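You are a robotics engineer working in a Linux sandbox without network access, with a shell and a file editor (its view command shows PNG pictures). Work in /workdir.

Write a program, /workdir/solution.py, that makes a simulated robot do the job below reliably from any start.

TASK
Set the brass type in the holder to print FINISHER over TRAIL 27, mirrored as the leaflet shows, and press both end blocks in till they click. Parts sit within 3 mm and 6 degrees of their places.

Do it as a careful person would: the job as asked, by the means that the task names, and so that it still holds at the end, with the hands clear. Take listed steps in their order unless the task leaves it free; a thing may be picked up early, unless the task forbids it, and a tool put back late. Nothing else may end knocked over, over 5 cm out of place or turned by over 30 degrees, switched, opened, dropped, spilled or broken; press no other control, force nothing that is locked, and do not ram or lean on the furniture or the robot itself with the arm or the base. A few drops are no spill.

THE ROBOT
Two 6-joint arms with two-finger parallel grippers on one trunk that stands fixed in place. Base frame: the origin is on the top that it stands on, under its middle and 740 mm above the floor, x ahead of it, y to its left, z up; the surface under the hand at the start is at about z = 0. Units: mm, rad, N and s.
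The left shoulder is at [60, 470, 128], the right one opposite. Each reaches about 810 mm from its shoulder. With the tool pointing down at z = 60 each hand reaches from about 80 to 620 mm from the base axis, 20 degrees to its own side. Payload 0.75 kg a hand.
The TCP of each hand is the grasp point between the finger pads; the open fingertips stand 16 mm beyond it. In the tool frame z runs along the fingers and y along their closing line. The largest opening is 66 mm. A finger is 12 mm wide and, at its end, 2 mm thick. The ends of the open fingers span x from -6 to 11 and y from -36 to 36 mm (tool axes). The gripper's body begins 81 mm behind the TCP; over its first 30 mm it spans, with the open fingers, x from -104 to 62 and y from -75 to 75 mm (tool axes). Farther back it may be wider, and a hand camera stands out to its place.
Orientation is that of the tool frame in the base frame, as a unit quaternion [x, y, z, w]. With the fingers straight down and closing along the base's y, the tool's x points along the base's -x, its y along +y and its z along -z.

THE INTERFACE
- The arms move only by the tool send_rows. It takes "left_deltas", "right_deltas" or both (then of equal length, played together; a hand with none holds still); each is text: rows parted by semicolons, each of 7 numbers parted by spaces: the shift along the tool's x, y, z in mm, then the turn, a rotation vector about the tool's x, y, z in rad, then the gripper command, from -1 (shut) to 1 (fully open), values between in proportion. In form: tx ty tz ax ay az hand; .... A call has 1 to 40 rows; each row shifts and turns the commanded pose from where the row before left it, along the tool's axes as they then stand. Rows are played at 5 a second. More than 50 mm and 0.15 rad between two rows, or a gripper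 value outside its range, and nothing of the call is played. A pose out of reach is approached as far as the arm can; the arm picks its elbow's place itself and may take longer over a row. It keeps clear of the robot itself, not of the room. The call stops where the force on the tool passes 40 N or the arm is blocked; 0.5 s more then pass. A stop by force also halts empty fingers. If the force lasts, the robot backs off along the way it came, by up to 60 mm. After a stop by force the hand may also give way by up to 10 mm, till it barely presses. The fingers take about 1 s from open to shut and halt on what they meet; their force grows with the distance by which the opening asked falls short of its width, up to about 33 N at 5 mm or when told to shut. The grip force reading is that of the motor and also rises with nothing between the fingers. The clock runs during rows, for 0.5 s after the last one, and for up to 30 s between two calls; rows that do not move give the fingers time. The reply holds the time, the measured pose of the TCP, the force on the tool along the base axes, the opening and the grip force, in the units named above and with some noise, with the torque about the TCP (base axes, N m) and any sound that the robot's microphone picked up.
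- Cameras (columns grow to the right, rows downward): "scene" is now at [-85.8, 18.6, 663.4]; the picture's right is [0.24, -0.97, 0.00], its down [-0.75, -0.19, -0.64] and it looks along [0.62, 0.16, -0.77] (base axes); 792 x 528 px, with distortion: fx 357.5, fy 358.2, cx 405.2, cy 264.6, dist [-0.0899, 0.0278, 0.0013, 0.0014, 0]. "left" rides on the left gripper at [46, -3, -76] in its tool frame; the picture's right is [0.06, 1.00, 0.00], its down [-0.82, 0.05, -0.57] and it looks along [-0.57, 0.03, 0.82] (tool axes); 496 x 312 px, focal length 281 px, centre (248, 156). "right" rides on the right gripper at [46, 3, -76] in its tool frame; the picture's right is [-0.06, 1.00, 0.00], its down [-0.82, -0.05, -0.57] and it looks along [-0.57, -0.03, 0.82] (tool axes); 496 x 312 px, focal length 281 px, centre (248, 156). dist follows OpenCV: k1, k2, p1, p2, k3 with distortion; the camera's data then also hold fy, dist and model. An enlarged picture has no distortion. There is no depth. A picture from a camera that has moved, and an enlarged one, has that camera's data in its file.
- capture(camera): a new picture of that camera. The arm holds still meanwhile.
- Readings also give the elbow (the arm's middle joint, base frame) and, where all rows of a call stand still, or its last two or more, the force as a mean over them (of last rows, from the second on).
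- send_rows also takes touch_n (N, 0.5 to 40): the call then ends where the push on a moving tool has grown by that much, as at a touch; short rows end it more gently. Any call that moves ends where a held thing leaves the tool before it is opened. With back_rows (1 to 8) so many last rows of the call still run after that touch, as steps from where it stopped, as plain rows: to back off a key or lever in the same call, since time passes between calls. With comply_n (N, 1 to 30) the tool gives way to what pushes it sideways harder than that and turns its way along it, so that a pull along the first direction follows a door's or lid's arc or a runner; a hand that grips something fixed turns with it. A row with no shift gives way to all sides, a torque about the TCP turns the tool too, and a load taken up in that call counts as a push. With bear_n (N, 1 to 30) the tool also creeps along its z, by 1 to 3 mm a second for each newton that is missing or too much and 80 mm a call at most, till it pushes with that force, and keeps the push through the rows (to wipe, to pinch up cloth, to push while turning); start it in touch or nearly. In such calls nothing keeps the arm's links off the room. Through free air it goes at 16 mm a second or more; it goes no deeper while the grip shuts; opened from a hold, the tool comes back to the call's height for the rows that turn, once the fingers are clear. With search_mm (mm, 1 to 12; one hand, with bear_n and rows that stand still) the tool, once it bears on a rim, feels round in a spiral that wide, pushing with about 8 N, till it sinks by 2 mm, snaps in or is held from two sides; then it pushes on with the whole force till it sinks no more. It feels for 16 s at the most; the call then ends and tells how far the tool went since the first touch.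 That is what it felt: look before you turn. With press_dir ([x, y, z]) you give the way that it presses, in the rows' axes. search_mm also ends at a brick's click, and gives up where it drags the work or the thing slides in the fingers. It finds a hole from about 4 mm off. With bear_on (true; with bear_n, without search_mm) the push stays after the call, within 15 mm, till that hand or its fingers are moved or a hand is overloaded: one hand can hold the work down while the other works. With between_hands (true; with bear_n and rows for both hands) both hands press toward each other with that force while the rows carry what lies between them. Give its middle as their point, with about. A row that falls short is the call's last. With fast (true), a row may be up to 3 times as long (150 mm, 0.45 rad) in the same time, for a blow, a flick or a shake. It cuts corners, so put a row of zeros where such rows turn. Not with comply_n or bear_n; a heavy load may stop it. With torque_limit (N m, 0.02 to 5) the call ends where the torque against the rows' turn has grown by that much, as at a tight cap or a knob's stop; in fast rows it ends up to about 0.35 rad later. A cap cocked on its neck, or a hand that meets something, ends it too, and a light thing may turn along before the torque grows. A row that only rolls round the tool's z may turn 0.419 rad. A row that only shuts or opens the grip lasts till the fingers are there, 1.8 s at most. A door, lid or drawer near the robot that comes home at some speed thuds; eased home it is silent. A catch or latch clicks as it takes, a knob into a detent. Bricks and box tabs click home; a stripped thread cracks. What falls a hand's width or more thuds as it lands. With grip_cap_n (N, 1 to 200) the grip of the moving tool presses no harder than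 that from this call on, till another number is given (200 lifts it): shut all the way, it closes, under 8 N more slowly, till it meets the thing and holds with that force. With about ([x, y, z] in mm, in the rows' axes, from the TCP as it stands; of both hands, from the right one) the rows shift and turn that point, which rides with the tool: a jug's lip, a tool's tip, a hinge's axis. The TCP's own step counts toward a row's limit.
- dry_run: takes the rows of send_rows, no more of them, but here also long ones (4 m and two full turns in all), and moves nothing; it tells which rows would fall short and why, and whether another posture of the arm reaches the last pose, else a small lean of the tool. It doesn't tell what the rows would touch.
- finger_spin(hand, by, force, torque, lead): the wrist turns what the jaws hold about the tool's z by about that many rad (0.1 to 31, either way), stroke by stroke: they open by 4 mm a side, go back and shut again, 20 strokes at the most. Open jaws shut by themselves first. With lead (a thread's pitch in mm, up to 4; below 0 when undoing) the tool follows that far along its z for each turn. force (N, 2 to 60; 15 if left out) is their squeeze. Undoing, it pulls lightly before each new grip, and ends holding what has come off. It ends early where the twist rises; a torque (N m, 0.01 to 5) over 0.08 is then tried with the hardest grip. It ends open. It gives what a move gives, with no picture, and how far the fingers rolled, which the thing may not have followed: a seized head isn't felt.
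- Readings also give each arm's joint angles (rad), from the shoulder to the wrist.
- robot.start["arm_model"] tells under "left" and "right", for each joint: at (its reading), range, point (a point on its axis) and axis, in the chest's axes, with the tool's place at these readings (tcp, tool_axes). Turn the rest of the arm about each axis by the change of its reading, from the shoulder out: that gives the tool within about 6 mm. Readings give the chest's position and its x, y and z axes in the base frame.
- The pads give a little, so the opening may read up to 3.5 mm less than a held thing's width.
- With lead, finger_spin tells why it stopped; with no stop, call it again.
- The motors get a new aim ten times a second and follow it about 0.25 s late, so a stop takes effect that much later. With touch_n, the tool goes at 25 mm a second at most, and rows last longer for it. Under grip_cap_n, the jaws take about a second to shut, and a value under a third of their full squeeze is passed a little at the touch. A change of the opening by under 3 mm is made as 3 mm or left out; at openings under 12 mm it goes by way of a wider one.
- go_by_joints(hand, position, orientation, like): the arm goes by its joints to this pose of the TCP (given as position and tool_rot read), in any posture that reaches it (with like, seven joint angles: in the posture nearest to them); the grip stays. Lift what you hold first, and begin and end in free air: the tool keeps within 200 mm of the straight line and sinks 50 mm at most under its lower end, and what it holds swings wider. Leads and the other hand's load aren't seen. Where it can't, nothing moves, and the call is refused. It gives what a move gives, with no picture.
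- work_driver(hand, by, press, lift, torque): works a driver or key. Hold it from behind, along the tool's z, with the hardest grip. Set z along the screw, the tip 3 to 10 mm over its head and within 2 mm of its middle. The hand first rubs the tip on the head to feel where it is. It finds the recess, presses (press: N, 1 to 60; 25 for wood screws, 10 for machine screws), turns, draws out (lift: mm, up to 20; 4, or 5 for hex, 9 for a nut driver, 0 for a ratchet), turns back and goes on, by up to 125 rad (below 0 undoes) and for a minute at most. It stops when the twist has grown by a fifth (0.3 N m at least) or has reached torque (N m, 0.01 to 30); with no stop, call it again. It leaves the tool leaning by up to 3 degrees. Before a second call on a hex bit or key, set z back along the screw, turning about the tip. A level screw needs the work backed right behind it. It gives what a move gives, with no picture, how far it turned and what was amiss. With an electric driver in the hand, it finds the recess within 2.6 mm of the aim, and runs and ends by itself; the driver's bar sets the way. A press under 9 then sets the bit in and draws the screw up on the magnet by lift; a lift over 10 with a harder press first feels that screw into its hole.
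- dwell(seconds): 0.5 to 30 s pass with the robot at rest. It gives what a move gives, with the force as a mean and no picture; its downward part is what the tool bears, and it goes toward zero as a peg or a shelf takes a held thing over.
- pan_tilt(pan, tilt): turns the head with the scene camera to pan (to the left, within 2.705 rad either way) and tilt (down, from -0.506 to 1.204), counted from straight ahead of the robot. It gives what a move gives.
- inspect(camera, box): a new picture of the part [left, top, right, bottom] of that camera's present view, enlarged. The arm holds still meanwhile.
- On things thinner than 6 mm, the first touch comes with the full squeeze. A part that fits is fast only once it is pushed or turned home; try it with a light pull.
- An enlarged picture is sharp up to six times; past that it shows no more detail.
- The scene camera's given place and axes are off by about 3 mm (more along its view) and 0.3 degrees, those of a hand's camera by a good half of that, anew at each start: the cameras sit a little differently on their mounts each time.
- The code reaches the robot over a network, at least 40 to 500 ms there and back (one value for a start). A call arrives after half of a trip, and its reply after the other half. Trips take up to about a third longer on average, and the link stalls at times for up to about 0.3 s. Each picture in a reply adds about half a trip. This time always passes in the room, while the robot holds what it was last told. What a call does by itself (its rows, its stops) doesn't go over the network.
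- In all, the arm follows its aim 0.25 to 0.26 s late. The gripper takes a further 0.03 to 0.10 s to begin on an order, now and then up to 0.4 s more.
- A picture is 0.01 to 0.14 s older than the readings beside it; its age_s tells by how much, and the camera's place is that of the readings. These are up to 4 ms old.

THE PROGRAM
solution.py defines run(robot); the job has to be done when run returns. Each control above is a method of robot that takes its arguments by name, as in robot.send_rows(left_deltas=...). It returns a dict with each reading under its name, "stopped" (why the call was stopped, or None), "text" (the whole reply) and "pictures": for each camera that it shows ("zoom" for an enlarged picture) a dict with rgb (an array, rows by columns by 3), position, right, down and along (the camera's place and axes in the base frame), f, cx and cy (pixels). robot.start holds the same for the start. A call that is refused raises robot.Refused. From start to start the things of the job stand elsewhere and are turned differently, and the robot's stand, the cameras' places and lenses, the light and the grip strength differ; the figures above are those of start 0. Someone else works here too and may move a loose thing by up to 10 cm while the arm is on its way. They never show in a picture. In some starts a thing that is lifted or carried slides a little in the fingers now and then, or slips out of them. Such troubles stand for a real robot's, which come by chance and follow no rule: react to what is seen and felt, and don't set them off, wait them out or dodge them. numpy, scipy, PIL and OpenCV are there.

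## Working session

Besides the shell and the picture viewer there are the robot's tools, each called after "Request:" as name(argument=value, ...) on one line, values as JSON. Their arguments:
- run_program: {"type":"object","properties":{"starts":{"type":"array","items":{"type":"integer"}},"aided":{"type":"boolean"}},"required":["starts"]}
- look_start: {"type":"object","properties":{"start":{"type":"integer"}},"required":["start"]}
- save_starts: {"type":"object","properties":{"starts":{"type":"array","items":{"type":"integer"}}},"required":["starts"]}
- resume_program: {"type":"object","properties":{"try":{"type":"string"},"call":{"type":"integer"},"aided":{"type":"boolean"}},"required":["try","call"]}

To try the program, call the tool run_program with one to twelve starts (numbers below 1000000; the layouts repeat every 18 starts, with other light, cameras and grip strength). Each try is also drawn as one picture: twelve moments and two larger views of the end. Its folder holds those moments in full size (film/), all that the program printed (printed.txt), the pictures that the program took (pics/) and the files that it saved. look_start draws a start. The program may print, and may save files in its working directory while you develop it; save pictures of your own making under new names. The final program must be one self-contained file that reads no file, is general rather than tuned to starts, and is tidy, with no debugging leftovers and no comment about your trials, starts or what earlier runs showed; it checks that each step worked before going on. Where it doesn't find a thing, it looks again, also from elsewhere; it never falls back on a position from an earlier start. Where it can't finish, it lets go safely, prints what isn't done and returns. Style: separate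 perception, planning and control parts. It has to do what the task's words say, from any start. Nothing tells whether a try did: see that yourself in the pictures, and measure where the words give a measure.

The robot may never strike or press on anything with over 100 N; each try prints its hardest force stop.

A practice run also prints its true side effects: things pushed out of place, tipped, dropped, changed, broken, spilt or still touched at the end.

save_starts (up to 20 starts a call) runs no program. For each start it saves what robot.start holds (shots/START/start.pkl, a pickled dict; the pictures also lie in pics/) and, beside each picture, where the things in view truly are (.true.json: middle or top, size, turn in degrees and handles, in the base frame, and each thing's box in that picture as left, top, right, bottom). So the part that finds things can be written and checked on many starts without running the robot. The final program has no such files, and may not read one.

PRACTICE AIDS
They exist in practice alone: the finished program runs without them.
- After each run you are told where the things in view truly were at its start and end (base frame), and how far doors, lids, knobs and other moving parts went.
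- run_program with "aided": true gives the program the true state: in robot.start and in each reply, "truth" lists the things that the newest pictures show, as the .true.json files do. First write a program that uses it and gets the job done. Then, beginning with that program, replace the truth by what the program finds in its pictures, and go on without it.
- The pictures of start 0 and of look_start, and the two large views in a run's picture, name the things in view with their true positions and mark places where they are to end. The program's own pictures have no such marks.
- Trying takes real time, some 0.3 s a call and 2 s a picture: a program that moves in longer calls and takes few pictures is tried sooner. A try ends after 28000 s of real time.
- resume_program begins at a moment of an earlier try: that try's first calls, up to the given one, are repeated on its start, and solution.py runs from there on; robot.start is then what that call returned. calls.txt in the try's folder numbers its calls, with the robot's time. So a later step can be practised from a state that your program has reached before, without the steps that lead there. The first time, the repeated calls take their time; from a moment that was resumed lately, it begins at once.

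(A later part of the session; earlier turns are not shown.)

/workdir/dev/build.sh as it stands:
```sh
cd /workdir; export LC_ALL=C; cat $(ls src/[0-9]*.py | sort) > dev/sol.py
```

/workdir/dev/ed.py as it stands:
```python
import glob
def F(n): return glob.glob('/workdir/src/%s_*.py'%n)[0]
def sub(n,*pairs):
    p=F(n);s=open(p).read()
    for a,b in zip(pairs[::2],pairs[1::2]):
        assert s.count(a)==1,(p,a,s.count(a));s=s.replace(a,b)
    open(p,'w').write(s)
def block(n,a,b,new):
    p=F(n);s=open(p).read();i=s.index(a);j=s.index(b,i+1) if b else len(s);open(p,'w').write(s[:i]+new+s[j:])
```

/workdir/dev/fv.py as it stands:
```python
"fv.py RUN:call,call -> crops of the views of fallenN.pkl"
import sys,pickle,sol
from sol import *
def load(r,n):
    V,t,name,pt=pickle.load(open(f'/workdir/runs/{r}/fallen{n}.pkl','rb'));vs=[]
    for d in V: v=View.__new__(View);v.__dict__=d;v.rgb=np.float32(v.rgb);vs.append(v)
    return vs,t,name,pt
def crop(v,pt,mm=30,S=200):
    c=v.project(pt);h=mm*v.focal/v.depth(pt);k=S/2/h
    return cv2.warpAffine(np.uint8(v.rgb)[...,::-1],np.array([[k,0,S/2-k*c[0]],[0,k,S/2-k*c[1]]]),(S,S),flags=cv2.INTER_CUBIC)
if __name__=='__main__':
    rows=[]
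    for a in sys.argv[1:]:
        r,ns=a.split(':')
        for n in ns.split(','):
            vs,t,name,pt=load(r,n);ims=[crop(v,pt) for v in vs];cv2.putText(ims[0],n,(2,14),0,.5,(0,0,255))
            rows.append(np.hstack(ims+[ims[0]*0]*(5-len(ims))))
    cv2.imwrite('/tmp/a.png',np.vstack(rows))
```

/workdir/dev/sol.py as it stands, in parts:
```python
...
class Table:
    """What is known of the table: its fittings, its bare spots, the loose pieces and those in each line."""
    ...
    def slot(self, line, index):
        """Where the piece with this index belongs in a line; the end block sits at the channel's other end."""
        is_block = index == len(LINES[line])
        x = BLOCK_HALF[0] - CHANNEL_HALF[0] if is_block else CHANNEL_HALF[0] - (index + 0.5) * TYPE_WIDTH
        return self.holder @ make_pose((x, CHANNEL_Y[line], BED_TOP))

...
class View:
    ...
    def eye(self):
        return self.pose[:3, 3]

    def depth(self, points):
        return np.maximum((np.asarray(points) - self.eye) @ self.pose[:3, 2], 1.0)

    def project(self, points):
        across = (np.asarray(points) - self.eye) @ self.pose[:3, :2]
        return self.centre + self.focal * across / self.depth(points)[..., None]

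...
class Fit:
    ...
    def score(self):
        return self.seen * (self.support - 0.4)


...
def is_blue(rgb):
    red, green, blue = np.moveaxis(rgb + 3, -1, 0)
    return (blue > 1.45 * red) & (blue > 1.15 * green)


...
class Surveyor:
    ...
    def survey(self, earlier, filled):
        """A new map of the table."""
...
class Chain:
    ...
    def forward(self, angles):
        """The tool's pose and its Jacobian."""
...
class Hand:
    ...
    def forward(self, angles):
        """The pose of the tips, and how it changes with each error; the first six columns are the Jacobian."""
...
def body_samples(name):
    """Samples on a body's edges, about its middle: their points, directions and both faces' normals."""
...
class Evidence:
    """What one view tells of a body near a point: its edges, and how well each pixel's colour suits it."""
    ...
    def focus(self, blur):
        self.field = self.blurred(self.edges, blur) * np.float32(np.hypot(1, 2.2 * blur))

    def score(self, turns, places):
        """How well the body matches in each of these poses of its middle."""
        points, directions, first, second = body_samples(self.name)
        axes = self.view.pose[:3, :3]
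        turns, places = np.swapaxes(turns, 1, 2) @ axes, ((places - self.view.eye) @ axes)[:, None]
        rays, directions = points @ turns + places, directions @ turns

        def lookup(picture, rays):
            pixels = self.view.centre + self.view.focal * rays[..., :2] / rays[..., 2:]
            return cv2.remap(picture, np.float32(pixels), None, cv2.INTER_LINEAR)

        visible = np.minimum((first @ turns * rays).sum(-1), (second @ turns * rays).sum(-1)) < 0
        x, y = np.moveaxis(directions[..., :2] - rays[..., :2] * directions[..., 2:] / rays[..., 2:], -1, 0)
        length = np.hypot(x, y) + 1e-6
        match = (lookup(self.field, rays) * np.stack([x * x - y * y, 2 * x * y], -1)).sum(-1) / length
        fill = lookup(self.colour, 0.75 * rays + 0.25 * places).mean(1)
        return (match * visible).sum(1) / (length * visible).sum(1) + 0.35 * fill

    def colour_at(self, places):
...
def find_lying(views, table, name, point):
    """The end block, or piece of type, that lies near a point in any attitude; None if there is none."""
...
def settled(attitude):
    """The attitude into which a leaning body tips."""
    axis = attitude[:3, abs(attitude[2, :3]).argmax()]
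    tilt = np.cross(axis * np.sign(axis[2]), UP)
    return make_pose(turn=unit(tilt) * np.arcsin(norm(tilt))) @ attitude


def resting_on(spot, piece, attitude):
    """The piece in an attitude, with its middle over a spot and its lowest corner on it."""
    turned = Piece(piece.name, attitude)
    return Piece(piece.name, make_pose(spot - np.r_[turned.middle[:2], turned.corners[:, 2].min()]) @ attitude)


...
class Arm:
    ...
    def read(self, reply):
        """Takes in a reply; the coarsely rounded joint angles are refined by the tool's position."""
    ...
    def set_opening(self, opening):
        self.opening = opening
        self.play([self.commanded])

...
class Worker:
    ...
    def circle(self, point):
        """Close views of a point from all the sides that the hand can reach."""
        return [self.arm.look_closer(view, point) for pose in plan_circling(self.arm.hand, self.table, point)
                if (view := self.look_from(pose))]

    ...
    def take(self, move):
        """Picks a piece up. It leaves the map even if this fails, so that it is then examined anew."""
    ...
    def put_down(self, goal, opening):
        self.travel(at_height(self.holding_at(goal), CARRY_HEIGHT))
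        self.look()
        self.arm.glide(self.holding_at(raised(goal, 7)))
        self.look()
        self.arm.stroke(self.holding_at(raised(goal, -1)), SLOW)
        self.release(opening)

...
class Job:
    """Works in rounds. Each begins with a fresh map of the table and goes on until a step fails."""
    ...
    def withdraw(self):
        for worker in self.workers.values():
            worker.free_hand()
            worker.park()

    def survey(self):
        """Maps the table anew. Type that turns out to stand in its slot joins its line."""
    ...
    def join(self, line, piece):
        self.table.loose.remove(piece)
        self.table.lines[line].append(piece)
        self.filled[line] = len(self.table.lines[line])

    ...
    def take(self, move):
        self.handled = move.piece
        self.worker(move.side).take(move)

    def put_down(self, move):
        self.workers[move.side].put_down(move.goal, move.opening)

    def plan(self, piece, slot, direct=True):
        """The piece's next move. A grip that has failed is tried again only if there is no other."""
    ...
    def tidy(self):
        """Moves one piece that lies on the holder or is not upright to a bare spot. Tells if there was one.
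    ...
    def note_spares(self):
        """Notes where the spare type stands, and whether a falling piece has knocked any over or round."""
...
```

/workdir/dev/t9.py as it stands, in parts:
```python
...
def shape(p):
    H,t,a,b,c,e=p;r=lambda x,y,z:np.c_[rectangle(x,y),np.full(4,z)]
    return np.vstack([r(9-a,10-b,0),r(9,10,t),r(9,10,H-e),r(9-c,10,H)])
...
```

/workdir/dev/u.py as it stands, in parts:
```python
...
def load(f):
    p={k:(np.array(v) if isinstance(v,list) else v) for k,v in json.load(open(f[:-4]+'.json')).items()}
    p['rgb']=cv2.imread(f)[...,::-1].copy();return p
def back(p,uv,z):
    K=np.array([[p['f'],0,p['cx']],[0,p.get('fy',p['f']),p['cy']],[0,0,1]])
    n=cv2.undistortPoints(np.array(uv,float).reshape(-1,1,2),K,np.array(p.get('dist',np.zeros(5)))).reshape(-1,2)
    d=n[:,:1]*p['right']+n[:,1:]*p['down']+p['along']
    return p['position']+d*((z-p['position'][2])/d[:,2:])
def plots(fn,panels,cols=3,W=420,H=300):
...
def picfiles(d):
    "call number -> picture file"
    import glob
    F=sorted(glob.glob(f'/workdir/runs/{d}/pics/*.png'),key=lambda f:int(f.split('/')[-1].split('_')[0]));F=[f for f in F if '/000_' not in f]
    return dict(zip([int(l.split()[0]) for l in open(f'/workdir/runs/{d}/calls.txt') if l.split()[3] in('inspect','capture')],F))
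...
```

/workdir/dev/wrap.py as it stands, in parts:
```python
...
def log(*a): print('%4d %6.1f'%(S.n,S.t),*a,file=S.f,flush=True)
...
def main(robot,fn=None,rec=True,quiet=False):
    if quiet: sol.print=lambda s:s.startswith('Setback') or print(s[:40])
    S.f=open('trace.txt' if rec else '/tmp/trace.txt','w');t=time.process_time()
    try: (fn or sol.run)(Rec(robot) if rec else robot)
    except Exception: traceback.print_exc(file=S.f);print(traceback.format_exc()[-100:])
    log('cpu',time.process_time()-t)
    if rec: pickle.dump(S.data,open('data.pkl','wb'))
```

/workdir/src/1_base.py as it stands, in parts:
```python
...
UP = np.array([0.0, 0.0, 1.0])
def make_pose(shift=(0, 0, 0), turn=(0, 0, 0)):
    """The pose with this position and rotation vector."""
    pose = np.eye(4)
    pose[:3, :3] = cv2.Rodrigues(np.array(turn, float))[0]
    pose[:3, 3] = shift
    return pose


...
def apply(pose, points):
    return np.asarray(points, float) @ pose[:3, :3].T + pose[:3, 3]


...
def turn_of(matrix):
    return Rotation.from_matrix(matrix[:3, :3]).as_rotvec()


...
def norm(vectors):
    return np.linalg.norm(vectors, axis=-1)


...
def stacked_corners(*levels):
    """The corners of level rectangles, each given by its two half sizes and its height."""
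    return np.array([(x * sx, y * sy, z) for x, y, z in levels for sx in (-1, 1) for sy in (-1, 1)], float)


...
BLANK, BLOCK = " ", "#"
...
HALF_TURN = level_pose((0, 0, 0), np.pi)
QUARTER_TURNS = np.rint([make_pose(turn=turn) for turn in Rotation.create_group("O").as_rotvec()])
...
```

View /tmp/a.png

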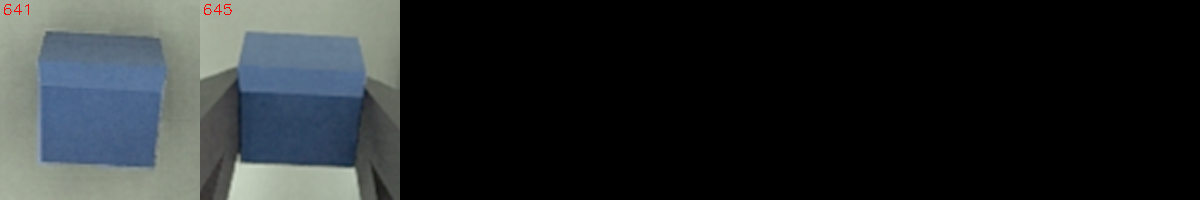

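```bash
cd /workdir/dev; sed -n 515,562p ../runs/033_start1015/calls.txt | awk '{printf "%s%s ",$1,substr($4,1,1)}'; cat > bv.py <<'E'
import u,cv2,numpy as np,json,sys
from sol import is_blue
P=u.picfiles(sys.argv[1]);ims=[]
for n in [k for k in P if int(sys.argv[2])<k<int(sys.argv[3])]:
    c=json.load(open(P[n][:-3]+'json'))
    if c['position'][2]>500: continue
    im=cv2.imread(P[n]);m=np.uint8(is_blue(np.float32(im[...,::-1])));k,_,st,ce=cv2.connectedComponentsWithStats(m)
    ok=[i for i in range(1,k) if st[i,4]>300]
    if not ok: continue
    i=min(ok,key=lambda i:np.hypot(*(ce[i]-np.array(im.shape[1::-1])/2)));r=int(max(st[i,2:4])*1.5)
    x=cv2.resize(cv2.getRectSubPix(im,(r,r),tuple(ce[i])),(150,150),interpolation=cv2.INTER_CUBIC);x=np.uint8(255*(x/255.)**.6);cv2.putText(x,str(n),(2,14),0,.5,(0,0,255));ims.append(x)
ims=ims[:24]
while len(ims)%8: ims.append(ims[0]*0)
cv2.imwrite('/tmp/a.png',np.vstack([np.hstack(ims[i:i+8]) for i in range(0,len(ims),8)]))
E
python3 bv.py 033_start1015 515 596
```

```text
515i 516s 517s 518s 519s 520s 521s 522g 523s 524i 525s 526i 527s 528s 529s 530s 531s 532s 533g 534i 535i 536i 537i 538i 539i 540i 541s 542i 543i 544s 545i 546i 547s 548i 549i 550s 551i 552i 553s 554i 555s 556i 557s 558s 559s 560i 561s 562s 
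```

View /tmp/a.png

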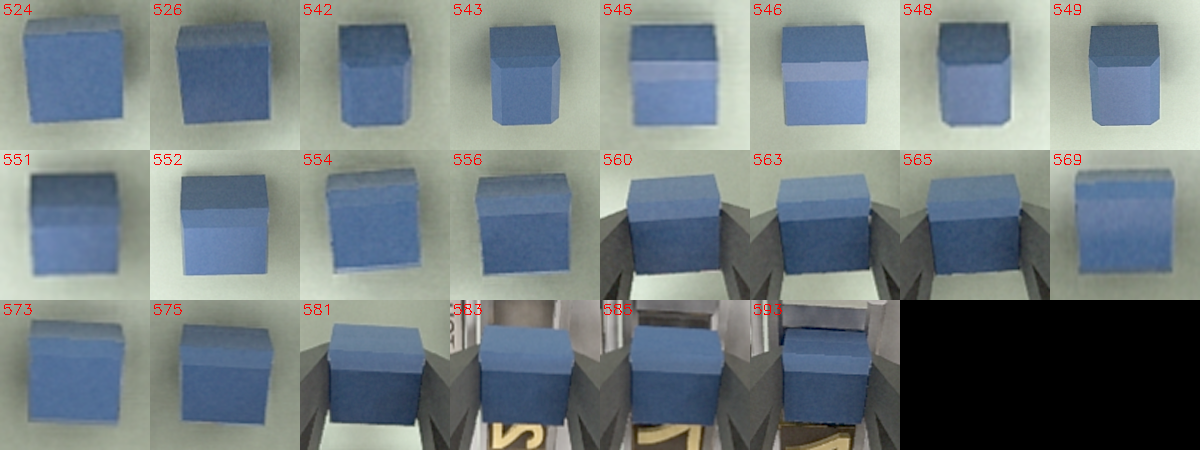

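Request:
save_starts(starts=[1015])

```text
shots/1015: start.pkl, pics/000_scene.true.json, pics/000_right.true.json, pics/000_left.true.json
```

```bash
cd /workdir/dev; grep -E "FALLEN.*\('#'" ../runs/0*_start*/trace.txt | sed -E 's/.*runs\///; s/\/trace.txt: */ /' | awk '{printf "%s:%s v%s %s u%s%s%s | ",$1,$2,$5,$6,$11,$12,$13}' | sed 's/_start/_/g'; cat > solution_blocks.py <<'E'
import sys; sys.path.insert(0,'/workdir/dev')
import wrap,pickle,sol
from sol import *
class Mix:
    def __init__(s,robot):
        s.new=robot;s.Refused=robot.Refused
        s.start={**pickle.load(open('/workdir/shots/1015/start.pkl','rb')),**{k:v for k,v in robot.start.items() if k not in('pictures','arm_model')}}
    def __getattr__(s,k): return getattr(s.new,k)
def go(robot):
    job=Job(robot);job.table=Table(np.eye(4));job.filled=[8,8]
    for w in job.workers.values(): a=w.arm;a.commanded=a.chain.forward(a.angles)[0];a.set_opening(66.)
    job.survey()
def run(robot): wrap.main(Mix(robot),go,quiet=True)
E
cp solution_blocks.py ../solution.py
```

```text
017_5:627 v5 1.05 u[-0.8,-0.0,0.61]) | 017_5:663 v5 1.05 u[-0.79,0.01,0.61]) | 017_5:709 v5 1.24 u[0.0,0.0,1.0]) | 017_9:727 v5 1.10 u[0.0,0.0,1.0]) | 020_15:974 v5 1.23 u[0.0,0.0,1.0]) | 020_2:718 v5 1.22 u[0.0,0.0,1.0]) | 021_8:870 v5 1.10 u[0.0,0.0,1.0]) | 023_22:785 v5 0.92 u[0.0,0.0,1.0]) | 023_23:1151 v5 0.99 u[0.0,0.0,1.0]) | 023_24:859 v5 1.17 u[0.0,0.0,1.0]) | 023_34:969 v5 1.03 u[1.0,-0.0,0.02]) | 023_34:1006 v5 1.00 u[-1.0,-0.01,0.02]) | 023_34:1040 v3 1.08 u[0.0,0.0,1.0]) | 024_19:753 v5 1.13 u[0.0,0.0,1.0]) | 024_20:893 v5 0.77 u[-0.0,-0.0,1.0]) | 024_20:983 v5 1.07 u[-0.0,1.0,-0.01]) | 024_20:1018 v5 1.12 u[0.0,-1.0,-0.01]) | 024_20:1044 v5 1.12 u[0.0,-1.0,-0.0]) | 024_20:1079 v5 1.13 u[-0.0,-1.0,-0.02]) | 024_20:1109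 v5 1.13 u[-0.0,1.0,-0.02]) | 024_20:1144 v5 1.12 u[0.0,-1.0,-0.02]) | 024_20:1172 v5 1.13 u[0.0,1.0,-0.02]) | 024_20:1209 v5 1.11 u[-0.0,1.0,-0.02]) | 024_20:1239 v5 1.10 u[0.0,1.0,-0.01]) | 024_20:1275 v5 1.10 u[0.0,1.0,-0.03]) | 024_20:1313 v5 1.17 u[0.0,0.0,1.0]) | 024_26:880 v5 1.16 u[0.0,0.0,1.0]) | 025_25:1121 v5 1.25 u[0.0,0.0,1.0]) | 025_28:990 v5 1.00 u[1.0,-0.0,0.01]) | 025_28:1027 v5 0.99 u[-1.0,0.0,0.01]) | 025_28:1068 v5 1.11 u[0.0,0.0,1.0]) | 027_38:871 v5 1.08 u[-0.0,-1.0,-0.02]) | 027_38:912 v5 1.12 u[-0.01,1.0,0.0]) | 027_38:950 v5 1.19 u[0.0,0.0,1.0]) | 027_38:985 v5 1.12 u[0.01,-1.0,0.01]) | 027_38:1024 v5 1.21 u[0.0,0.0,1.0]) | 027_48:1160 v5 1.13 u[0.0,0.0,1.0]) | 029_42:793 v5 1.06 u[0.0,0.0,1.0]) | 031_215:572 v5 1.11 u[0.0,0.0,1.0]) | 
```

Request:
resume_program(try="033_start1015", call=533)

```text
start 1015: the program ran to its end; ended at 1095 s after 75 calls; force stops 0; side effects: none; picture: runs/035_start1015/film.png
truly, at the start (base frame, mm): letter f type middle [203.0, -120.0, 18.0], turned -93.0 degrees; letter i type middle [338.0, 376.0, 18.0], turned -116.0 degrees; letter n type middle [273.0, 358.0, 18.0], turned -116.0 degrees; letter i type middle [152.0, -163.0, 18.0], turned -93.0 degrees; letter s type middle [251.0, -167.0, 18.0], turned -93.0 degrees; letter h type middle [363.0, 313.0, 18.0], turned -116.0 degrees; letter e type middle [199.0, -210.0, 18.0], turned -93.0 degrees; letter r type middle [298.0, 295.0, 18.0], turned -116.0 degrees; letter t type middle [253.0, 317.0, 18.0], turned -116.0 degrees; letter r type middle [253.0, -123.0, 18.0], turned -93.0 degrees; letter a type middle [383.0, 354.0, 18.0], turned -116.0 degrees; letter i type middle [149.0, -208.0, 18.0], turned -93.0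 degrees; letter l type middle [318.0, 335.0, 18.0], turned -116.0 degrees; blank space type middle [201.0, -165.0, 17.0], turned -93.0 degrees; figure two type middle [343.0, 273.0, 18.0], turned -116.0 degrees; figure seven type middle [154.0, -118.0, 18.0], turned -93.0 degrees
truly, at the end (base frame, mm): letter f type middle [307.0, 7.0, 34.0], turned -90.0 degrees; letter i type middle [253.0, 52.0, 34.0], turned -90.0 degrees; letter n type middle [307.0, 37.0, 34.0], turned -90.0 degrees; letter i type middle [307.0, 22.0, 34.0], turned -90.0 degrees; letter s type middle [307.0, 67.0, 34.0], turned -90.0 degrees; letter h type middle [307.0, 82.0, 34.0], turned -90.0 degrees; letter e type middle [307.0, 97.0, 34.0], turned -90.0 degrees; letter r type middle [307.0, 112.0, 34.0], turned -90.0 degrees; letter t type middle [253.0, 7.0, 34.0], turned -90.0 degrees; letter r type middle [253.0, 22.0, 34.0], turned -90.0 degrees; letter a type middle [253.0, 37.0, 34.0], turned -90.0 degrees; letter i type middle [307.0, 52.0, 34.0], turned -90.0 degrees; letter l type middle [253.0, 67.0, 34.0], turned -90.0 degrees; blank space type middle [253.0, 82.0, 33.0], turned -90.0 degrees; figure two type middle [253.0, 97.0, 34.0], turned -90.0 degrees; figure seven type middle [253.0, 112.0, 34.0], turned -90.0 degrees
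```

```bash
cd /workdir/dev; cp sol_033.py ../solution.py; grep FALLEN ../runs/034*/trace.txt
```

```text
grep: ../runs/034*/trace.txt: No such file or directory
```

```bash
cd /workdir/dev; grep FALLEN ../runs/035*/trace.txt; cat > tb.py <<'E'
import subprocess,re,sys,time
from fv import *
L=subprocess.run("grep -E \"FALLEN.*\\('#'\" /workdir/runs/0*_start*/trace.txt",shell=True,capture_output=True,text=True).stdout.splitlines()
S=[(l.split('/')[3],int(l.split('trace.txt:')[1].split()[0]),np.array(eval(re.findall(r'\[.*?\]',l)[0]))) for l in L]
S=[s for s in S if not(s[0]=='024_start20' and 1030<s[1]<1300)]
if __name__=='__main__':
    ims=[];out={}
    for r,n,mid in S:
        vs,t,name,pt=load(r,n)
        p=find_lying(vs,t,name,pt);out[r,n]=p.pose
        x=np.hstack([np.uint8(255*(crop(v,mid,17,100)/255.)**.6) for v in vs[1:3]]);cv2.putText(x,'%s_%s:%d %s'%(r[:3],r[9:],n,'xyz'[abs(p.pose[2,:3]).argmax()]+'-'*int(p.pose[2,2]<-.5)),(2,10),0,.4,(0,0,255));ims.append(x)
    pickle.dump(out,open('blocks.pkl','wb'))
    while len(ims)%6: ims.append(ims[0]*0)
    cv2.imwrite('/tmp/a.png',np.vstack([np.hstack(ims[i:i+6]) for i in range(0,len(ims),6)]))
E
time python3 tb.py
```

```text
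  31  975.4 FALLEN 5 0.84 ('P', [246.6, -211.6, 16.5], [0.0, 0.0, 1.0])
  31  975.4 FALLEN 5 0.22 None
  44 1010.1 FALLEN 5 1.10 ('#', [368.9, -96.7, 10.2], [-0.02, 0.01, 1.0])
  44 1010.1 FALLEN 5 0.25 None
  62 1057.9 FALLEN 5 1.05 ('5', [291.7, 398.0, 16.5], [0.0, 0.0, 1.0])
  62 1057.9 FALLEN 5 0.30 None
  75 1093.8 FALLEN 5 0.91 ('#', [306.6, 131.9, 30.0], [0.0, 0.0, 1.0])Traceback (most recent call last):
  File "/workdir/dev/tb.py", line 10, in <module>
    p=find_lying(vs,t,name,pt);out[r,n]=p.pose
                                        ^^^^^^
AttributeError: 'NoneType' object has no attribute 'pose'

real	0m17.611s
user	0m16.436s
sys	0m1.489s
```

View /tmp/a.png

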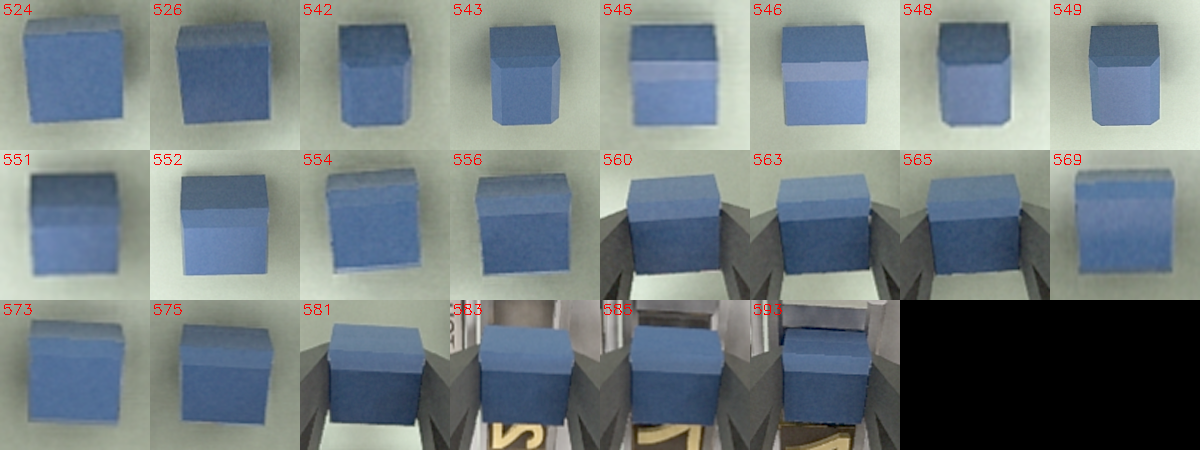

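```bash
cd /workdir/dev; rm /tmp/a.png; python3 - <<'E'
s=open('tb.py').read()
s=s.replace("if __name__","""def get(r,n,mid):
    vs,t,name,pt=load(r,n);t.loose=[p for p in t.loose if norm(p.middle-mid)>5];return vs,t,BLOCK,pt
if __name__""").replace("        vs,t,name,pt=load(r,n)\n","        vs,t,name,pt=get(r,n,mid)\n")
open('tb.py','w').write(s)
E
python3 tb.py
```

```text
(no output)
```

View /tmp/a.png

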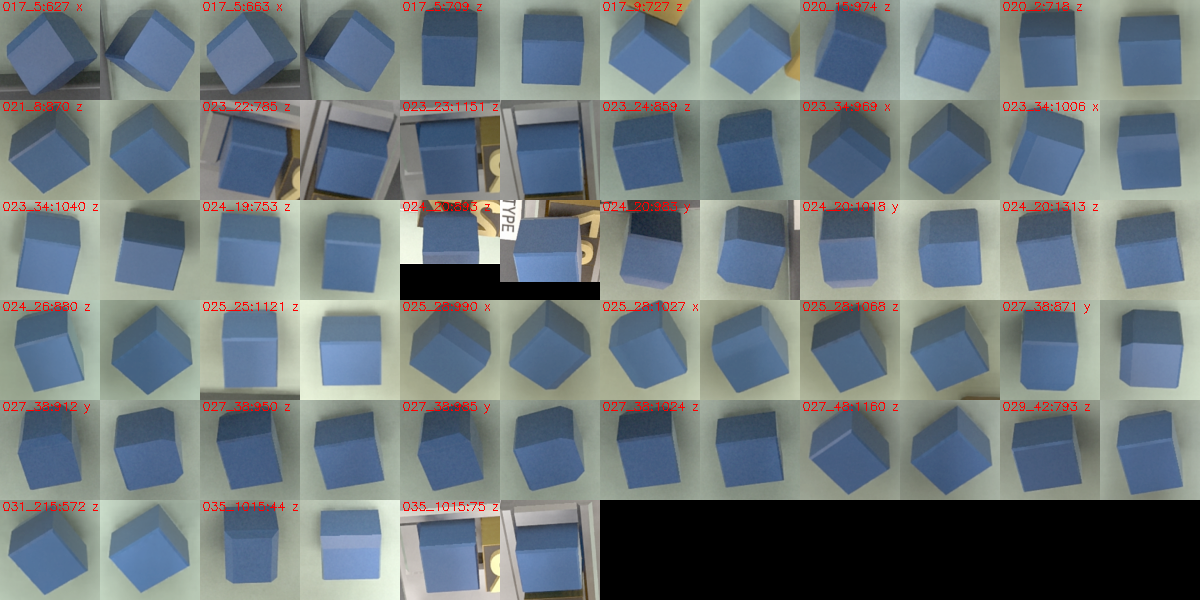

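```bash
cd /workdir/dev; cat > tb2.py <<'E'
from tb import *
B=pickle.load(open('blocks.pkl','rb'))
FLIP=make_pose(turn=(np.pi,0,0));MID=make_pose(10*UP)
def truth(r,n): return B[r,n]@MID@(FLIP if (r[:3],n)==('035',44) else np.eye(4))
def refine(ev,poses,blur=.5):
    rng=np.random.default_rng(0);turns,places=poses[:,:3,:3],poses[:,:3,3];k=len(poses)
    for sp in .6*np.geomspace(1,.15,14):
        st=rng.normal(size=(16*k,6))*sp;st[:k]=0
        turns=Rotation.from_rotvec(st[:,3:]/12).as_matrix()@np.tile(turns,(16,1,1));places=np.tile(places,(16,1))+.7*st[:,:3]
        sc=np.mean([e.score(turns,places) for e in ev],0);b=sc.reshape(16,k).argmax(0)*k+np.arange(k);turns,places=turns[b],places[b]
    return sc[b],np.array([make_pose(p,turn_of(t)) for p,t in zip(places,turns)])
Q=[]
for q in QUARTER_TURNS:
    if not any(np.allclose(q@HALF_TURN,o,atol=.01) for o in Q): Q.append(q)
Q=np.array(sorted(Q,key=lambda q:-abs(q[0,0])-q[2,2]))
def shape(a,b,h,top=None):
    sol.BLOCK_SHAPE=stacked_corners((a,b,0),(9,10,h),(9,10,top or 19.3),(8,10,20));body_samples.cache_clear()
if __name__=='__main__':
    shapes=[(6.5,9,4),(6.5,10,4),(6,10,4),(6,10,3),(5.5,10,4),(6,10,5),(6,10,4,19.7)]
    print(shapes);R=[]
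    for r,n,mid in S:
        vs,t,name,pt=get(r,n,mid);ev=[Evidence(v,t,name,pt) for v in vs];[e.focus(.5) for e in ev];o=[]
        for sh in shapes:
            shape(*sh);sc,_=refine(ev,truth(r,n)@Q);o.append((sc[0],sc[0]-sc[1:].max()))
        R.append(o)
        if truth(r,n)[2,2]<.9 or min(m for _,m in o)<.02: print(r[:3],r[9:],n,' '.join('%.2f/%+.3f'%x for x in o),flush=True)
    print(np.round(np.mean(R,0).T,3))
E
timeout 570 python3 tb2.py
```

```text
[(6.5, 9, 4), (6.5, 10, 4), (6, 10, 4), (6, 10, 3), (5.5, 10, 4), (6, 10, 5), (6, 10, 4, 19.7)]
017 5 627 1.05/+0.186 1.01/+0.163 1.01/+0.143 1.01/+0.114 1.00/+0.123 0.99/+0.123 1.00/+0.179
017 5 663 1.05/+0.173 1.00/+0.166 1.01/+0.158 1.01/+0.124 0.99/+0.129 0.99/+0.140 1.01/+0.143
023 34 969 1.03/+0.157 1.01/+0.120 1.00/+0.102 1.02/+0.118 0.98/+0.077 0.94/+0.071 1.03/+0.142
023 34 1006 1.00/+0.077 0.97/+0.075 0.96/+0.049 0.98/+0.049 0.94/+0.024 0.94/+0.063 0.98/+0.099
023 34 1040 1.05/+0.039 1.04/+0.030 1.04/+0.032 1.07/+0.001 1.04/+0.041 1.00/-0.004 1.04/+0.033
024 20 983 1.07/+0.146 1.05/+0.122 1.03/+0.087 1.04/+0.096 1.01/+0.061 0.99/+0.075 1.05/+0.106
024 20 1018 1.12/+0.174 1.12/+0.116 1.10/+0.076 1.11/+0.083 1.06/+0.044 1.05/+0.072 1.13/+0.108
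025 28 990 1.01/+0.142 0.98/+0.122 0.98/+0.113 0.99/+0.111 0.95/+0.083 0.92/+0.070 1.00/+0.158
025 28 1027 0.99/+0.174 0.98/+0.127 0.98/+0.119 0.98/+0.099 0.95/+0.091 0.93/+0.104 0.99/+0.132
027 38 871 1.08/+0.125 1.07/+0.114 1.06/+0.072 1.07/+0.068 1.02/+0.042 1.03/+0.072 1.07/+0.088
027 38 912 1.12/+0.142 1.13/+0.135 1.12/+0.123 1.12/+0.124 1.08/+0.108 1.08/+0.122 1.12/+0.126
027 38 985 1.12/+0.170 1.13/+0.148 1.11/+0.134 1.12/+0.139 1.08/+0.123 1.07/+0.139 1.12/+0.144
035 1015 44 1.03/-0.038 1.00/-0.056 0.98/-0.066 0.99/-0.066 0.94/-0.095 0.96/-0.038 0.98/+0.109
[[1.088 1.067 1.07  1.071 1.058 1.038 1.071]
 [0.155 0.137 0.142 0.126 0.15  0.133 0.149]]
```

```bash
cd /workdir/dev; rm /tmp/a.png; cat > tb3.py <<'E'
from tb2 import *
np.set_printoptions(precision=2,suppress=True,linewidth=200)
r,n,mid=[s for s in S if s[0][:3]=='035'][0]
vs,t,name,pt=get(r,n,mid);ev=[Evidence(v,t,name,pt) for v in vs];[e.focus(.5) for e in ev]
sc,P=refine(ev,truth(r,n)@Q);sc,P=refine(ev,P);print(sc,P[:,2,2]);rows=[]
for k in (0,1+sc[1:].argmax()):
    print(P[k][:3,3],[round(float(e.score(P[k][None,:3,:3],P[k][None,:3,3])[0]),2) for e in ev]);ims=[]
    pts,d,a,b=body_samples(BLOCK);W=apply(P[k],pts)
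    for v in vs:
        im=np.uint8(255*(crop(v,mid,17,240)/255.)**.6);vis=np.minimum(((a@P[k][:3,:3].T)*(W-v.eye)).sum(1),((b@P[k][:3,:3].T)*(W-v.eye)).sum(1))<0
        for q in (v.project(W[vis])-v.project(mid))*120/(17*v.focal/v.depth(mid))+120: cv2.circle(im,tuple(np.int32(np.rint(q))),1,(0,0,255),-1)
        ims.append(im)
    rows.append(np.hstack(ims))
cv2.imwrite('/tmp/a.png',np.vstack(rows))
E
python3 tb3.py
```

```text
[1.04 0.85 0.64 0.84 1.09 0.73 0.75 0.72 0.72 0.75 0.88 0.73] [-1.    0.03 -0.99  0.03  1.    0.05  0.02  0.08 -0.02  0.08  0.05  1.  ]
[369.   -96.72   8.4 ] [1.1, 0.88, 1.05, 1.08, 1.07]
[368.84 -96.6    5.95] [1.29, 1.0, 1.0, 1.03, 1.13]
```

View /tmp/a.png

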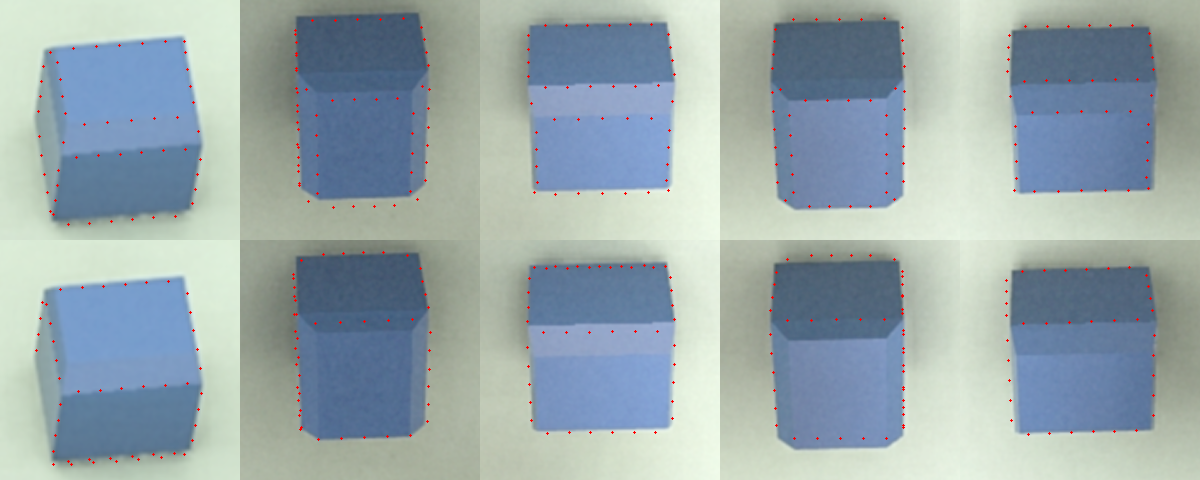

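```bash
cd /workdir/dev; cat > /tmp/e.py <<'E'
from ed import *
sub('5b','''        return (match * visible).sum(1) / (length * visible).sum(1) + 0.35 * fill
''','''        extent = (length * visible).sum(1)
        if self.name == BLOCK:
            extent = np.sqrt(38 * extent)  # matching the further edges of a bevel counts in an attitude's favour
        return (match * visible).sum(1) / extent + 0.35 * fill
''')
E
python3 -c "exec(open('/tmp/e.py').read())"; sh build.sh; cat > tb4.py <<'E'
from tb2 import *
o=[]
for r,n,mid in S:
    if (r,n) not in B: continue
    vs,t,name,pt=get(r,n,mid);ev=[Evidence(v,t,name,pt) for v in vs];[e.focus(.5) for e in ev]
    T=truth(r,n);sc,P=refine(ev,np.vstack([T@Q,[make_pose(s*3*T[:3,2])@T@FLIP for s in(-1,1)]]));sc,P=refine(ev,P)
    p=find_lying(vs,t,name,pt)
    o.append('%s:%d %.2f/%+.2f%s'%(r[1:3],n,sc[0],sc[0]-sc[1:].max(),'' if p.pose[:3,2]@T[:3,2]>.98 and abs(p.pose[:3,0]@T[:3,0])>.98 else ' WRONG'))
print(' | '.join(o))
E
timeout 570 python3 tb4.py
```

```text
17:627 1.06/+0.14 | 17:663 1.06/+0.14 | 17:709 1.21/+0.16 | 17:727 1.10/+0.14 | 20:974 1.19/+0.17 | 20:718 1.18/+0.16 | 21:870 1.08/+0.14 | 23:785 0.90/+0.10 | 23:1151 0.99/+0.17 | 23:859 1.13/+0.16 | 23:969 1.06/+0.18 | 23:1006 1.04/+0.11 | 23:1040 1.09/+0.03 | 24:753 1.10/+0.11 | 24:893 0.76/+0.10 | 24:983 1.07/+0.17 | 24:1018 1.14/+0.20 | 24:1313 1.16/+0.19 | 24:880 1.15/+0.17 | 25:1121 1.19/+0.12 | 25:990 1.04/+0.18 | 25:1027 1.03/+0.18 | 25:1068 1.08/+0.17 | 27:871 1.06/+0.15 | 27:912 1.12/+0.17 | 27:950 1.17/+0.17 | 27:985 1.12/+0.19 | 27:1024 1.18/+0.17 | 27:1160 1.12/+0.18 | 29:793 1.04/+0.11 | 31:572 1.10/+0.15 | 35:44 1.04/-0.03 WRONG | 35:75 0.90/+0.11
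```

```bash
cd /workdir/dev; cat > /tmp/e.py <<'E'
from ed import *
sub('5b','''        extent = (length * visible).sum(1)
        if self.name == BLOCK:
            extent = np.sqrt(38 * extent)  # matching the further edges of a bevel counts in an attitude's favour
        return (match * visible).sum(1) / extent + 0.35 * fill
''','''        return (match * visible).sum(1) / (length * visible).sum(1) + 0.35 * fill
''')
E
python3 -c "exec(open('/tmp/e.py').read())"; sh build.sh; cmp sol.py sol_033.py; cat > solution_flip.py <<'E'
"turns both end blocks upside down, then lets the program examine them and stand them up"
import sys; sys.path.insert(0,'/workdir/dev')
import wrap,sol
from sol import *
def go(robot):
    job=Job(robot);job.survey();job.note_spares()
    for p in [p for p in job.table.loose if p.name==BLOCK]:
        p.pose=p.pose@make_pose(20*UP,(np.pi,0,0))
        try:
            while not p.upright:
                m=job.plan(p,job.table.slot(0,0),False);job.take(m);job.put_down(m)
                p=resting_on(p.middle*(1,1,0),p,settled(p.pose));job.table.loose.append(p)
        except Setback: job.withdraw()
    job.table.loose=[p for p in job.table.loose if p.name!=BLOCK];wrap.log('FLIPPED')
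    for _ in range(int(open('/workdir/dev/rounds.txt').read())):
        try:
            job.survey()
            if not job.tidy(): break
        except Setback: pass
    job.withdraw()
def run(robot): wrap.main(robot,go,quiet=True)
E
echo 1 > rounds.txt; cp solution_flip.py ../solution.py
```

```text
(no output)
```

Request:
run_program(starts=[1,4,9,13])

```text
start 1: the program ran to its end; ended at 338 s after 149 calls; force stops 0; side effects: none; picture: runs/036_start1/film.png
truly, at the start (base frame, mm): letter f type middle [397.0, -57.0, 18.0], turned -81.0 degrees; letter i type middle [357.0, 396.0, 18.0], turned -75.0 degrees; letter n type middle [321.0, 339.0, 18.0], turned -75.0 degrees; letter i type middle [355.0, -110.0, 18.0], turned -81.0 degrees; letter s type middle [453.0, -94.0, 18.0], turned -81.0 degrees; letter h type middle [417.0, 366.0, 18.0], turned -75.0 degrees; letter e type middle [411.0, -146.0, 18.0], turned -81.0 degrees; letter r type middle [381.0, 309.0, 18.0], turned -75.0 degrees; letter t type middle [333.0, 296.0, 18.0], turned -75.0 degrees; letter r type middle [446.0, -49.0, 18.0], turned -81.0 degrees; letter a type middle [405.0, 409.0, 18.0], turned -75.0 degrees; letter i type middle [362.0, -154.0, 18.0], turned -81.0 degrees; letter l type middle [369.0, 352.0, 18.0], turned -75.0 degrees; blank space type middle [404.0, -102.0, 17.0], turned -81.0 degrees; figure two type middle [429.0, 322.0, 18.0], turned -75.0 degrees; figure seven type middle [347.0, -65.0, 18.0], turned -81.0 degrees
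truly, at the end (base frame, mm): letter f type middle [397.0, -57.0, 18.0], turned -81.0 degrees; letter i type middle [357.0, 396.0, 18.0], turned -75.0 degrees; letter n type middle [321.0, 339.0, 18.0], turned -75.0 degrees; letter i type middle [355.0, -110.0, 18.0], turned -81.0 degrees; letter s type middle [453.0, -94.0, 18.0], turned -81.0 degrees; letter h type middle [417.0, 366.0, 18.0], turned -75.0 degrees; letter e type middle [411.0, -146.0, 18.0], turned -81.0 degrees; letter r type middle [381.0, 309.0, 18.0], turned -75.0 degrees; letter t type middle [333.0, 296.0, 18.0], turned -75.0 degrees; letter r type middle [446.0, -49.0, 18.0], turned -81.0 degrees; letter a type middle [405.0, 409.0, 18.0], turned -75.0 degrees; letter i type middle [362.0, -154.0, 18.0], turned -81.0 degrees; letter l type middle [369.0, 352.0, 18.0], turned -75.0 degrees; blank space type middle [404.0, -102.0, 17.0], turned -81.0 degrees; figure two type middle [429.0, 322.0, 18.0], turned -75.0 degrees; figure seven type middle [347.0, -65.0, 18.0], turned -81.0 degrees

start 4: the program ran to its end; ended at 246 s after 130 calls; force stops 0; side effects: none; picture: runs/036_start4/film.png
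truly, at the start (base frame, mm): letter f type middle [341.0, 4.0, 18.0], turned -88.0 degrees; letter i type middle [263.0, 446.0, 18.0], turned -84.0 degrees; letter n type middle [218.0, 396.0, 18.0], turned -84.0 degrees; letter i type middle [292.0, -43.0, 18.0], turned -88.0 degrees; letter s type middle [392.0, -40.0, 18.0], turned -88.0 degrees; letter h type middle [318.0, 407.0, 18.0], turned -84.0 degrees; letter e type middle [343.0, -86.0, 18.0], turned -88.0 degrees; letter r type middle [273.0, 357.0, 18.0], turned -84.0 degrees; letter t type middle [223.0, 351.0, 18.0], turned -84.0 degrees; letter r type middle [391.0, 5.0, 18.0], turned -88.0 degrees; letter a type middle [313.0, 452.0, 18.0], turned -84.0 degrees; letter i type middle [293.0, -88.0, 18.0], turned -88.0 degrees; letter l type middle [268.0, 402.0, 18.0], turned -84.0 degrees; blank space type middle [342.0, -41.0, 17.0], turned -88.0 degrees; figure two type middle [323.0, 363.0, 18.0], turned -84.0 degrees; figure seven type middle [291.0, 2.0, 18.0], turned -88.0 degrees
truly, at the end (base frame, mm): letter f type middle [341.0, 4.0, 18.0], turned -88.0 degrees; letter i type middle [263.0, 446.0, 18.0], turned -84.0 degrees; letter n type middle [218.0, 396.0, 18.0], turned -84.0 degrees; letter i type middle [292.0, -43.0, 18.0], turned -88.0 degrees; letter s type middle [392.0, -40.0, 18.0], turned -88.0 degrees; letter h type middle [318.0, 407.0, 18.0], turned -84.0 degrees; letter e type middle [343.0, -86.0, 18.0], turned -88.0 degrees; letter r type middle [273.0, 357.0, 18.0], turned -84.0 degrees; letter t type middle [223.0, 351.0, 18.0], turned -84.0 degrees; letter r type middle [391.0, 5.0, 18.0], turned -88.0 degrees; letter a type middle [313.0, 452.0, 18.0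], turned -84.0 degrees; letter i type middle [293.0, -88.0, 18.0], turned -88.0 degrees; letter l type middle [268.0, 402.0, 18.0], turned -84.0 degrees; blank space type middle [342.0, -41.0, 17.0], turned -88.0 degrees; figure two type middle [323.0, 363.0, 18.0], turned -84.0 degrees; figure seven type middle [291.0, 2.0, 18.0], turned -88.0 degrees

start 9: the program ran to its end; ended at 147 s after 65 calls; force stops 0; side effects: none; picture: runs/036_start9/film.png
truly, at the start (base frame, mm): letter f type middle [281.0, -44.0, 18.0], turned -72.0 degrees; letter i type middle [379.0, 467.0, 18.0], turned -91.0 degrees; letter n type middle [328.0, 423.0, 18.0], turned -91.0 degrees; letter i type middle [248.0, -102.0, 18.0], turned -72.0 degrees; letter s type middle [343.0, -71.0, 18.0], turned -72.0 degrees; letter h type middle [428.0, 421.0, 18.0], turned -91.0 degrees; letter e type middle [309.0, -130.0, 18.0], turned -72.0 degrees; letter r type middle [377.0, 377.0, 18.0], turned -91.0 degrees; letter t type middle [327.0, 378.0, 18.0], turned -91.0 degrees; letter r type middle [329.0, -29.0, 18.0], turned -72.0 degrees; letter a type middle [429.0, 466.0, 18.0], turned -91.0 degrees; letter i type middle [262.0, -145.0, 18.0], turned -72.0 degrees; letter l type middle [378.0, 422.0, 18.0], turned -91.0 degrees; blank space type middle [295.0, -87.0, 17.0], turned -72.0 degrees; figure two type middle [427.0, 376.0, 18.0], turned -91.0 degrees; figure seven type middle [234.0, -60.0, 18.0], turned -72.0 degrees
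truly, at the end (base frame, mm): letter f type middle [281.0, -44.0, 18.0], turned -72.0 degrees; letter i type middle [379.0, 467.0, 18.0], turned -91.0 degrees; letter n type middle [328.0, 423.0, 18.0], turned -91.0 degrees; letter i type middle [248.0, -102.0, 18.0], turned -72.0 degrees; letter s type middle [343.0, -71.0, 18.0], turned -72.0 degrees; letter h type middle [428.0, 421.0, 18.0], turned -91.0 degrees; letter e type middle [309.0, -130.0, 18.0], turned -72.0 degrees; letter r type middle [377.0, 377.0, 18.0], turned -91.0 degrees; letter t type middle [327.0, 378.0, 18.0], turned -91.0 degrees; letter r type middle [329.0, -29.0, 18.0], turned -72.0 degrees; letter a type middle [429.0, 466.0, 18.0], turned -91.0 degrees; letter i type middle [262.0, -145.0, 18.0], turned -72.0 degrees; letter l type middle [378.0, 422.0, 18.0], turned -91.0 degrees; blank space type middle [295.0, -87.0, 17.0], turned -72.0 degrees; figure two type middle [427.0, 376.0, 18.0], turned -91.0 degrees; figure seven type middle [234.0, -60.0, 18.0], turned -72.0 degrees

start 13: the program ran to its end; ended at 280 s after 144 calls; force stops 0; side effects: none; picture: runs/036_start13/film.png
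truly, at the start (base frame, mm): letter f type middle [402.0, -61.0, 18.0], turned -92.0 degrees; letter i type middle [365.0, 457.0, 18.0], turned -62.0 degrees; letter n type middle [342.0, 393.0, 18.0], turned -62.0 degrees; letter i type middle [351.0, -104.0, 18.0], turned -92.0 degrees; letter s type middle [450.0, -108.0, 18.0], turned -92.0 degrees; letter h type middle [431.0, 441.0, 18.0], turned -62.0 degrees; letter e type middle [399.0, -151.0, 18.0], turned -92.0 degrees; letter r type middle [408.0, 377.0, 18.0], turned -62.0 degrees; letter t type middle [364.0, 354.0, 18.0], turned -62.0 degrees; letter r type middle [452.0, -63.0, 18.0], turned -92.0 degrees; letter a type middle [409.0, 480.0, 18.0], turned -62.0 degrees; letter i type middle [349.0, -149.0, 18.0], turned -92.0 degrees; letter l type middle [387.0, 417.0, 18.0], turned -62.0 degrees; blank space type middle [401.0, -106.0, 17.0], turned -92.0 degrees; figure two type middle [452.0, 401.0, 18.0], turned -62.0 degrees; figure seven type middle [352.0, -59.0, 18.0], turned -92.0 degrees
truly, at the end (base frame, mm): letter f type middle [402.0, -61.0, 18.0], turned -92.0 degrees; letter i type middle [365.0, 457.0, 18.0], turned -62.0 degrees; letter n type middle [342.0, 393.0, 18.0], turned -62.0 degrees; letter i type middle [351.0, -104.0, 18.0], turned -92.0 degrees; letter s type middle [450.0, -108.0, 18.0], turned -92.0 degrees; letter h type middle [431.0, 441.0, 18.0], turned -62.0 degrees; letter e type middle [399.0, -151.0, 18.0], turned -92.0 degrees; letter r type middle [408.0, 377.0, 18.0], turned -62.0 degrees; letter t type middle [364.0, 354.0, 18.0], turned -62.0 degrees; letter r type middle [452.0, -63.0, 18.0], turned -92.0 degrees; letter a type middle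 [409.0, 480.0, 18.0], turned -62.0 degrees; letter i type middle [349.0, -149.0, 18.0], turned -92.0 degrees; letter l type middle [387.0, 417.0, 18.0], turned -62.0 degrees; blank space type middle [401.0, -106.0, 17.0], turned -92.0 degrees; figure two type middle [452.0, 401.0, 18.0], turned -62.0 degrees; figure seven type middle [352.0, -59.0, 18.0], turned -92.0 degrees
```

```bash
cd /workdir/dev; cp sol_033.py ../solution.py; grep -E "FALLEN|SETBACK|FLIPPED" ../runs/036*/trace.txt | cut -c9-130
```

```text
036_start1/trace.txt:  95  199.9 FLIPPED
036_start1/trace.txt: 117  246.4 FALLEN 5 0.97 ('#', [162.8, -1.6, 10.0], [-0.0, -0.0, -1.0])
036_start1/trace.txt: 117  246.4 FALLEN 5 0.17 None
036_start1/trace.txt: 132  296.1 FALLEN 5 1.10 ('#', [239.6, 155.9, 10.1], [-0.01, -0.0, -1.0])
036_start13/trace.txt:  90  165.3 FLIPPED
036_start13/trace.txt: 112  195.0 FALLEN 5 0.95 ('#', [219.9, -114.6, 10.0], [0.0, 0.0, 1.0])
036_start13/trace.txt: 112  195.0 FALLEN 5 0.16 None
036_start13/trace.txt: 126  236.3 FALLEN 5 1.12 ('#', [280.1, 224.4, 10.1], [0.01, 0.0, -1.0])
036_start4/trace.txt:  81  137.3 FLIPPED
036_start4/trace.txt: 101  170.0 FALLEN 5 1.08 ('#', [278.4, 140.5, 10.2], [-0.02, -0.0, 1.0])
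036_start4/trace.txt: 101  170.0 FALLEN 5 0.24 None
036_start4/trace.txt: 113  202.3 FALLEN 5 1.00 ('#', [420.5, 334.2, 10.1], [0.0, -0.01, -1.0])
036_start9/trace.txt:  20   30.2 SETBACK an end block is not where it was
036_start9/trace.txt:  26   52.9 SETBACK an end block is not where it was
036_start9/trace.txt:  29   63.3 FLIPPED
036_start9/trace.txt:  50   95.6 FALLEN 5 1.09 ('#', [243.8, 266.7, 10.0], [0.0, 0.0, 1.0])
036_start9/trace.txt:  50   95.6 FALLEN 5 0.19 None
036_start9/trace.txt:  63  133.2 FALLEN 5 1.09 ('#', [252.1, 119.5, 10.0], [0.0, 0.0, 1.0])
```

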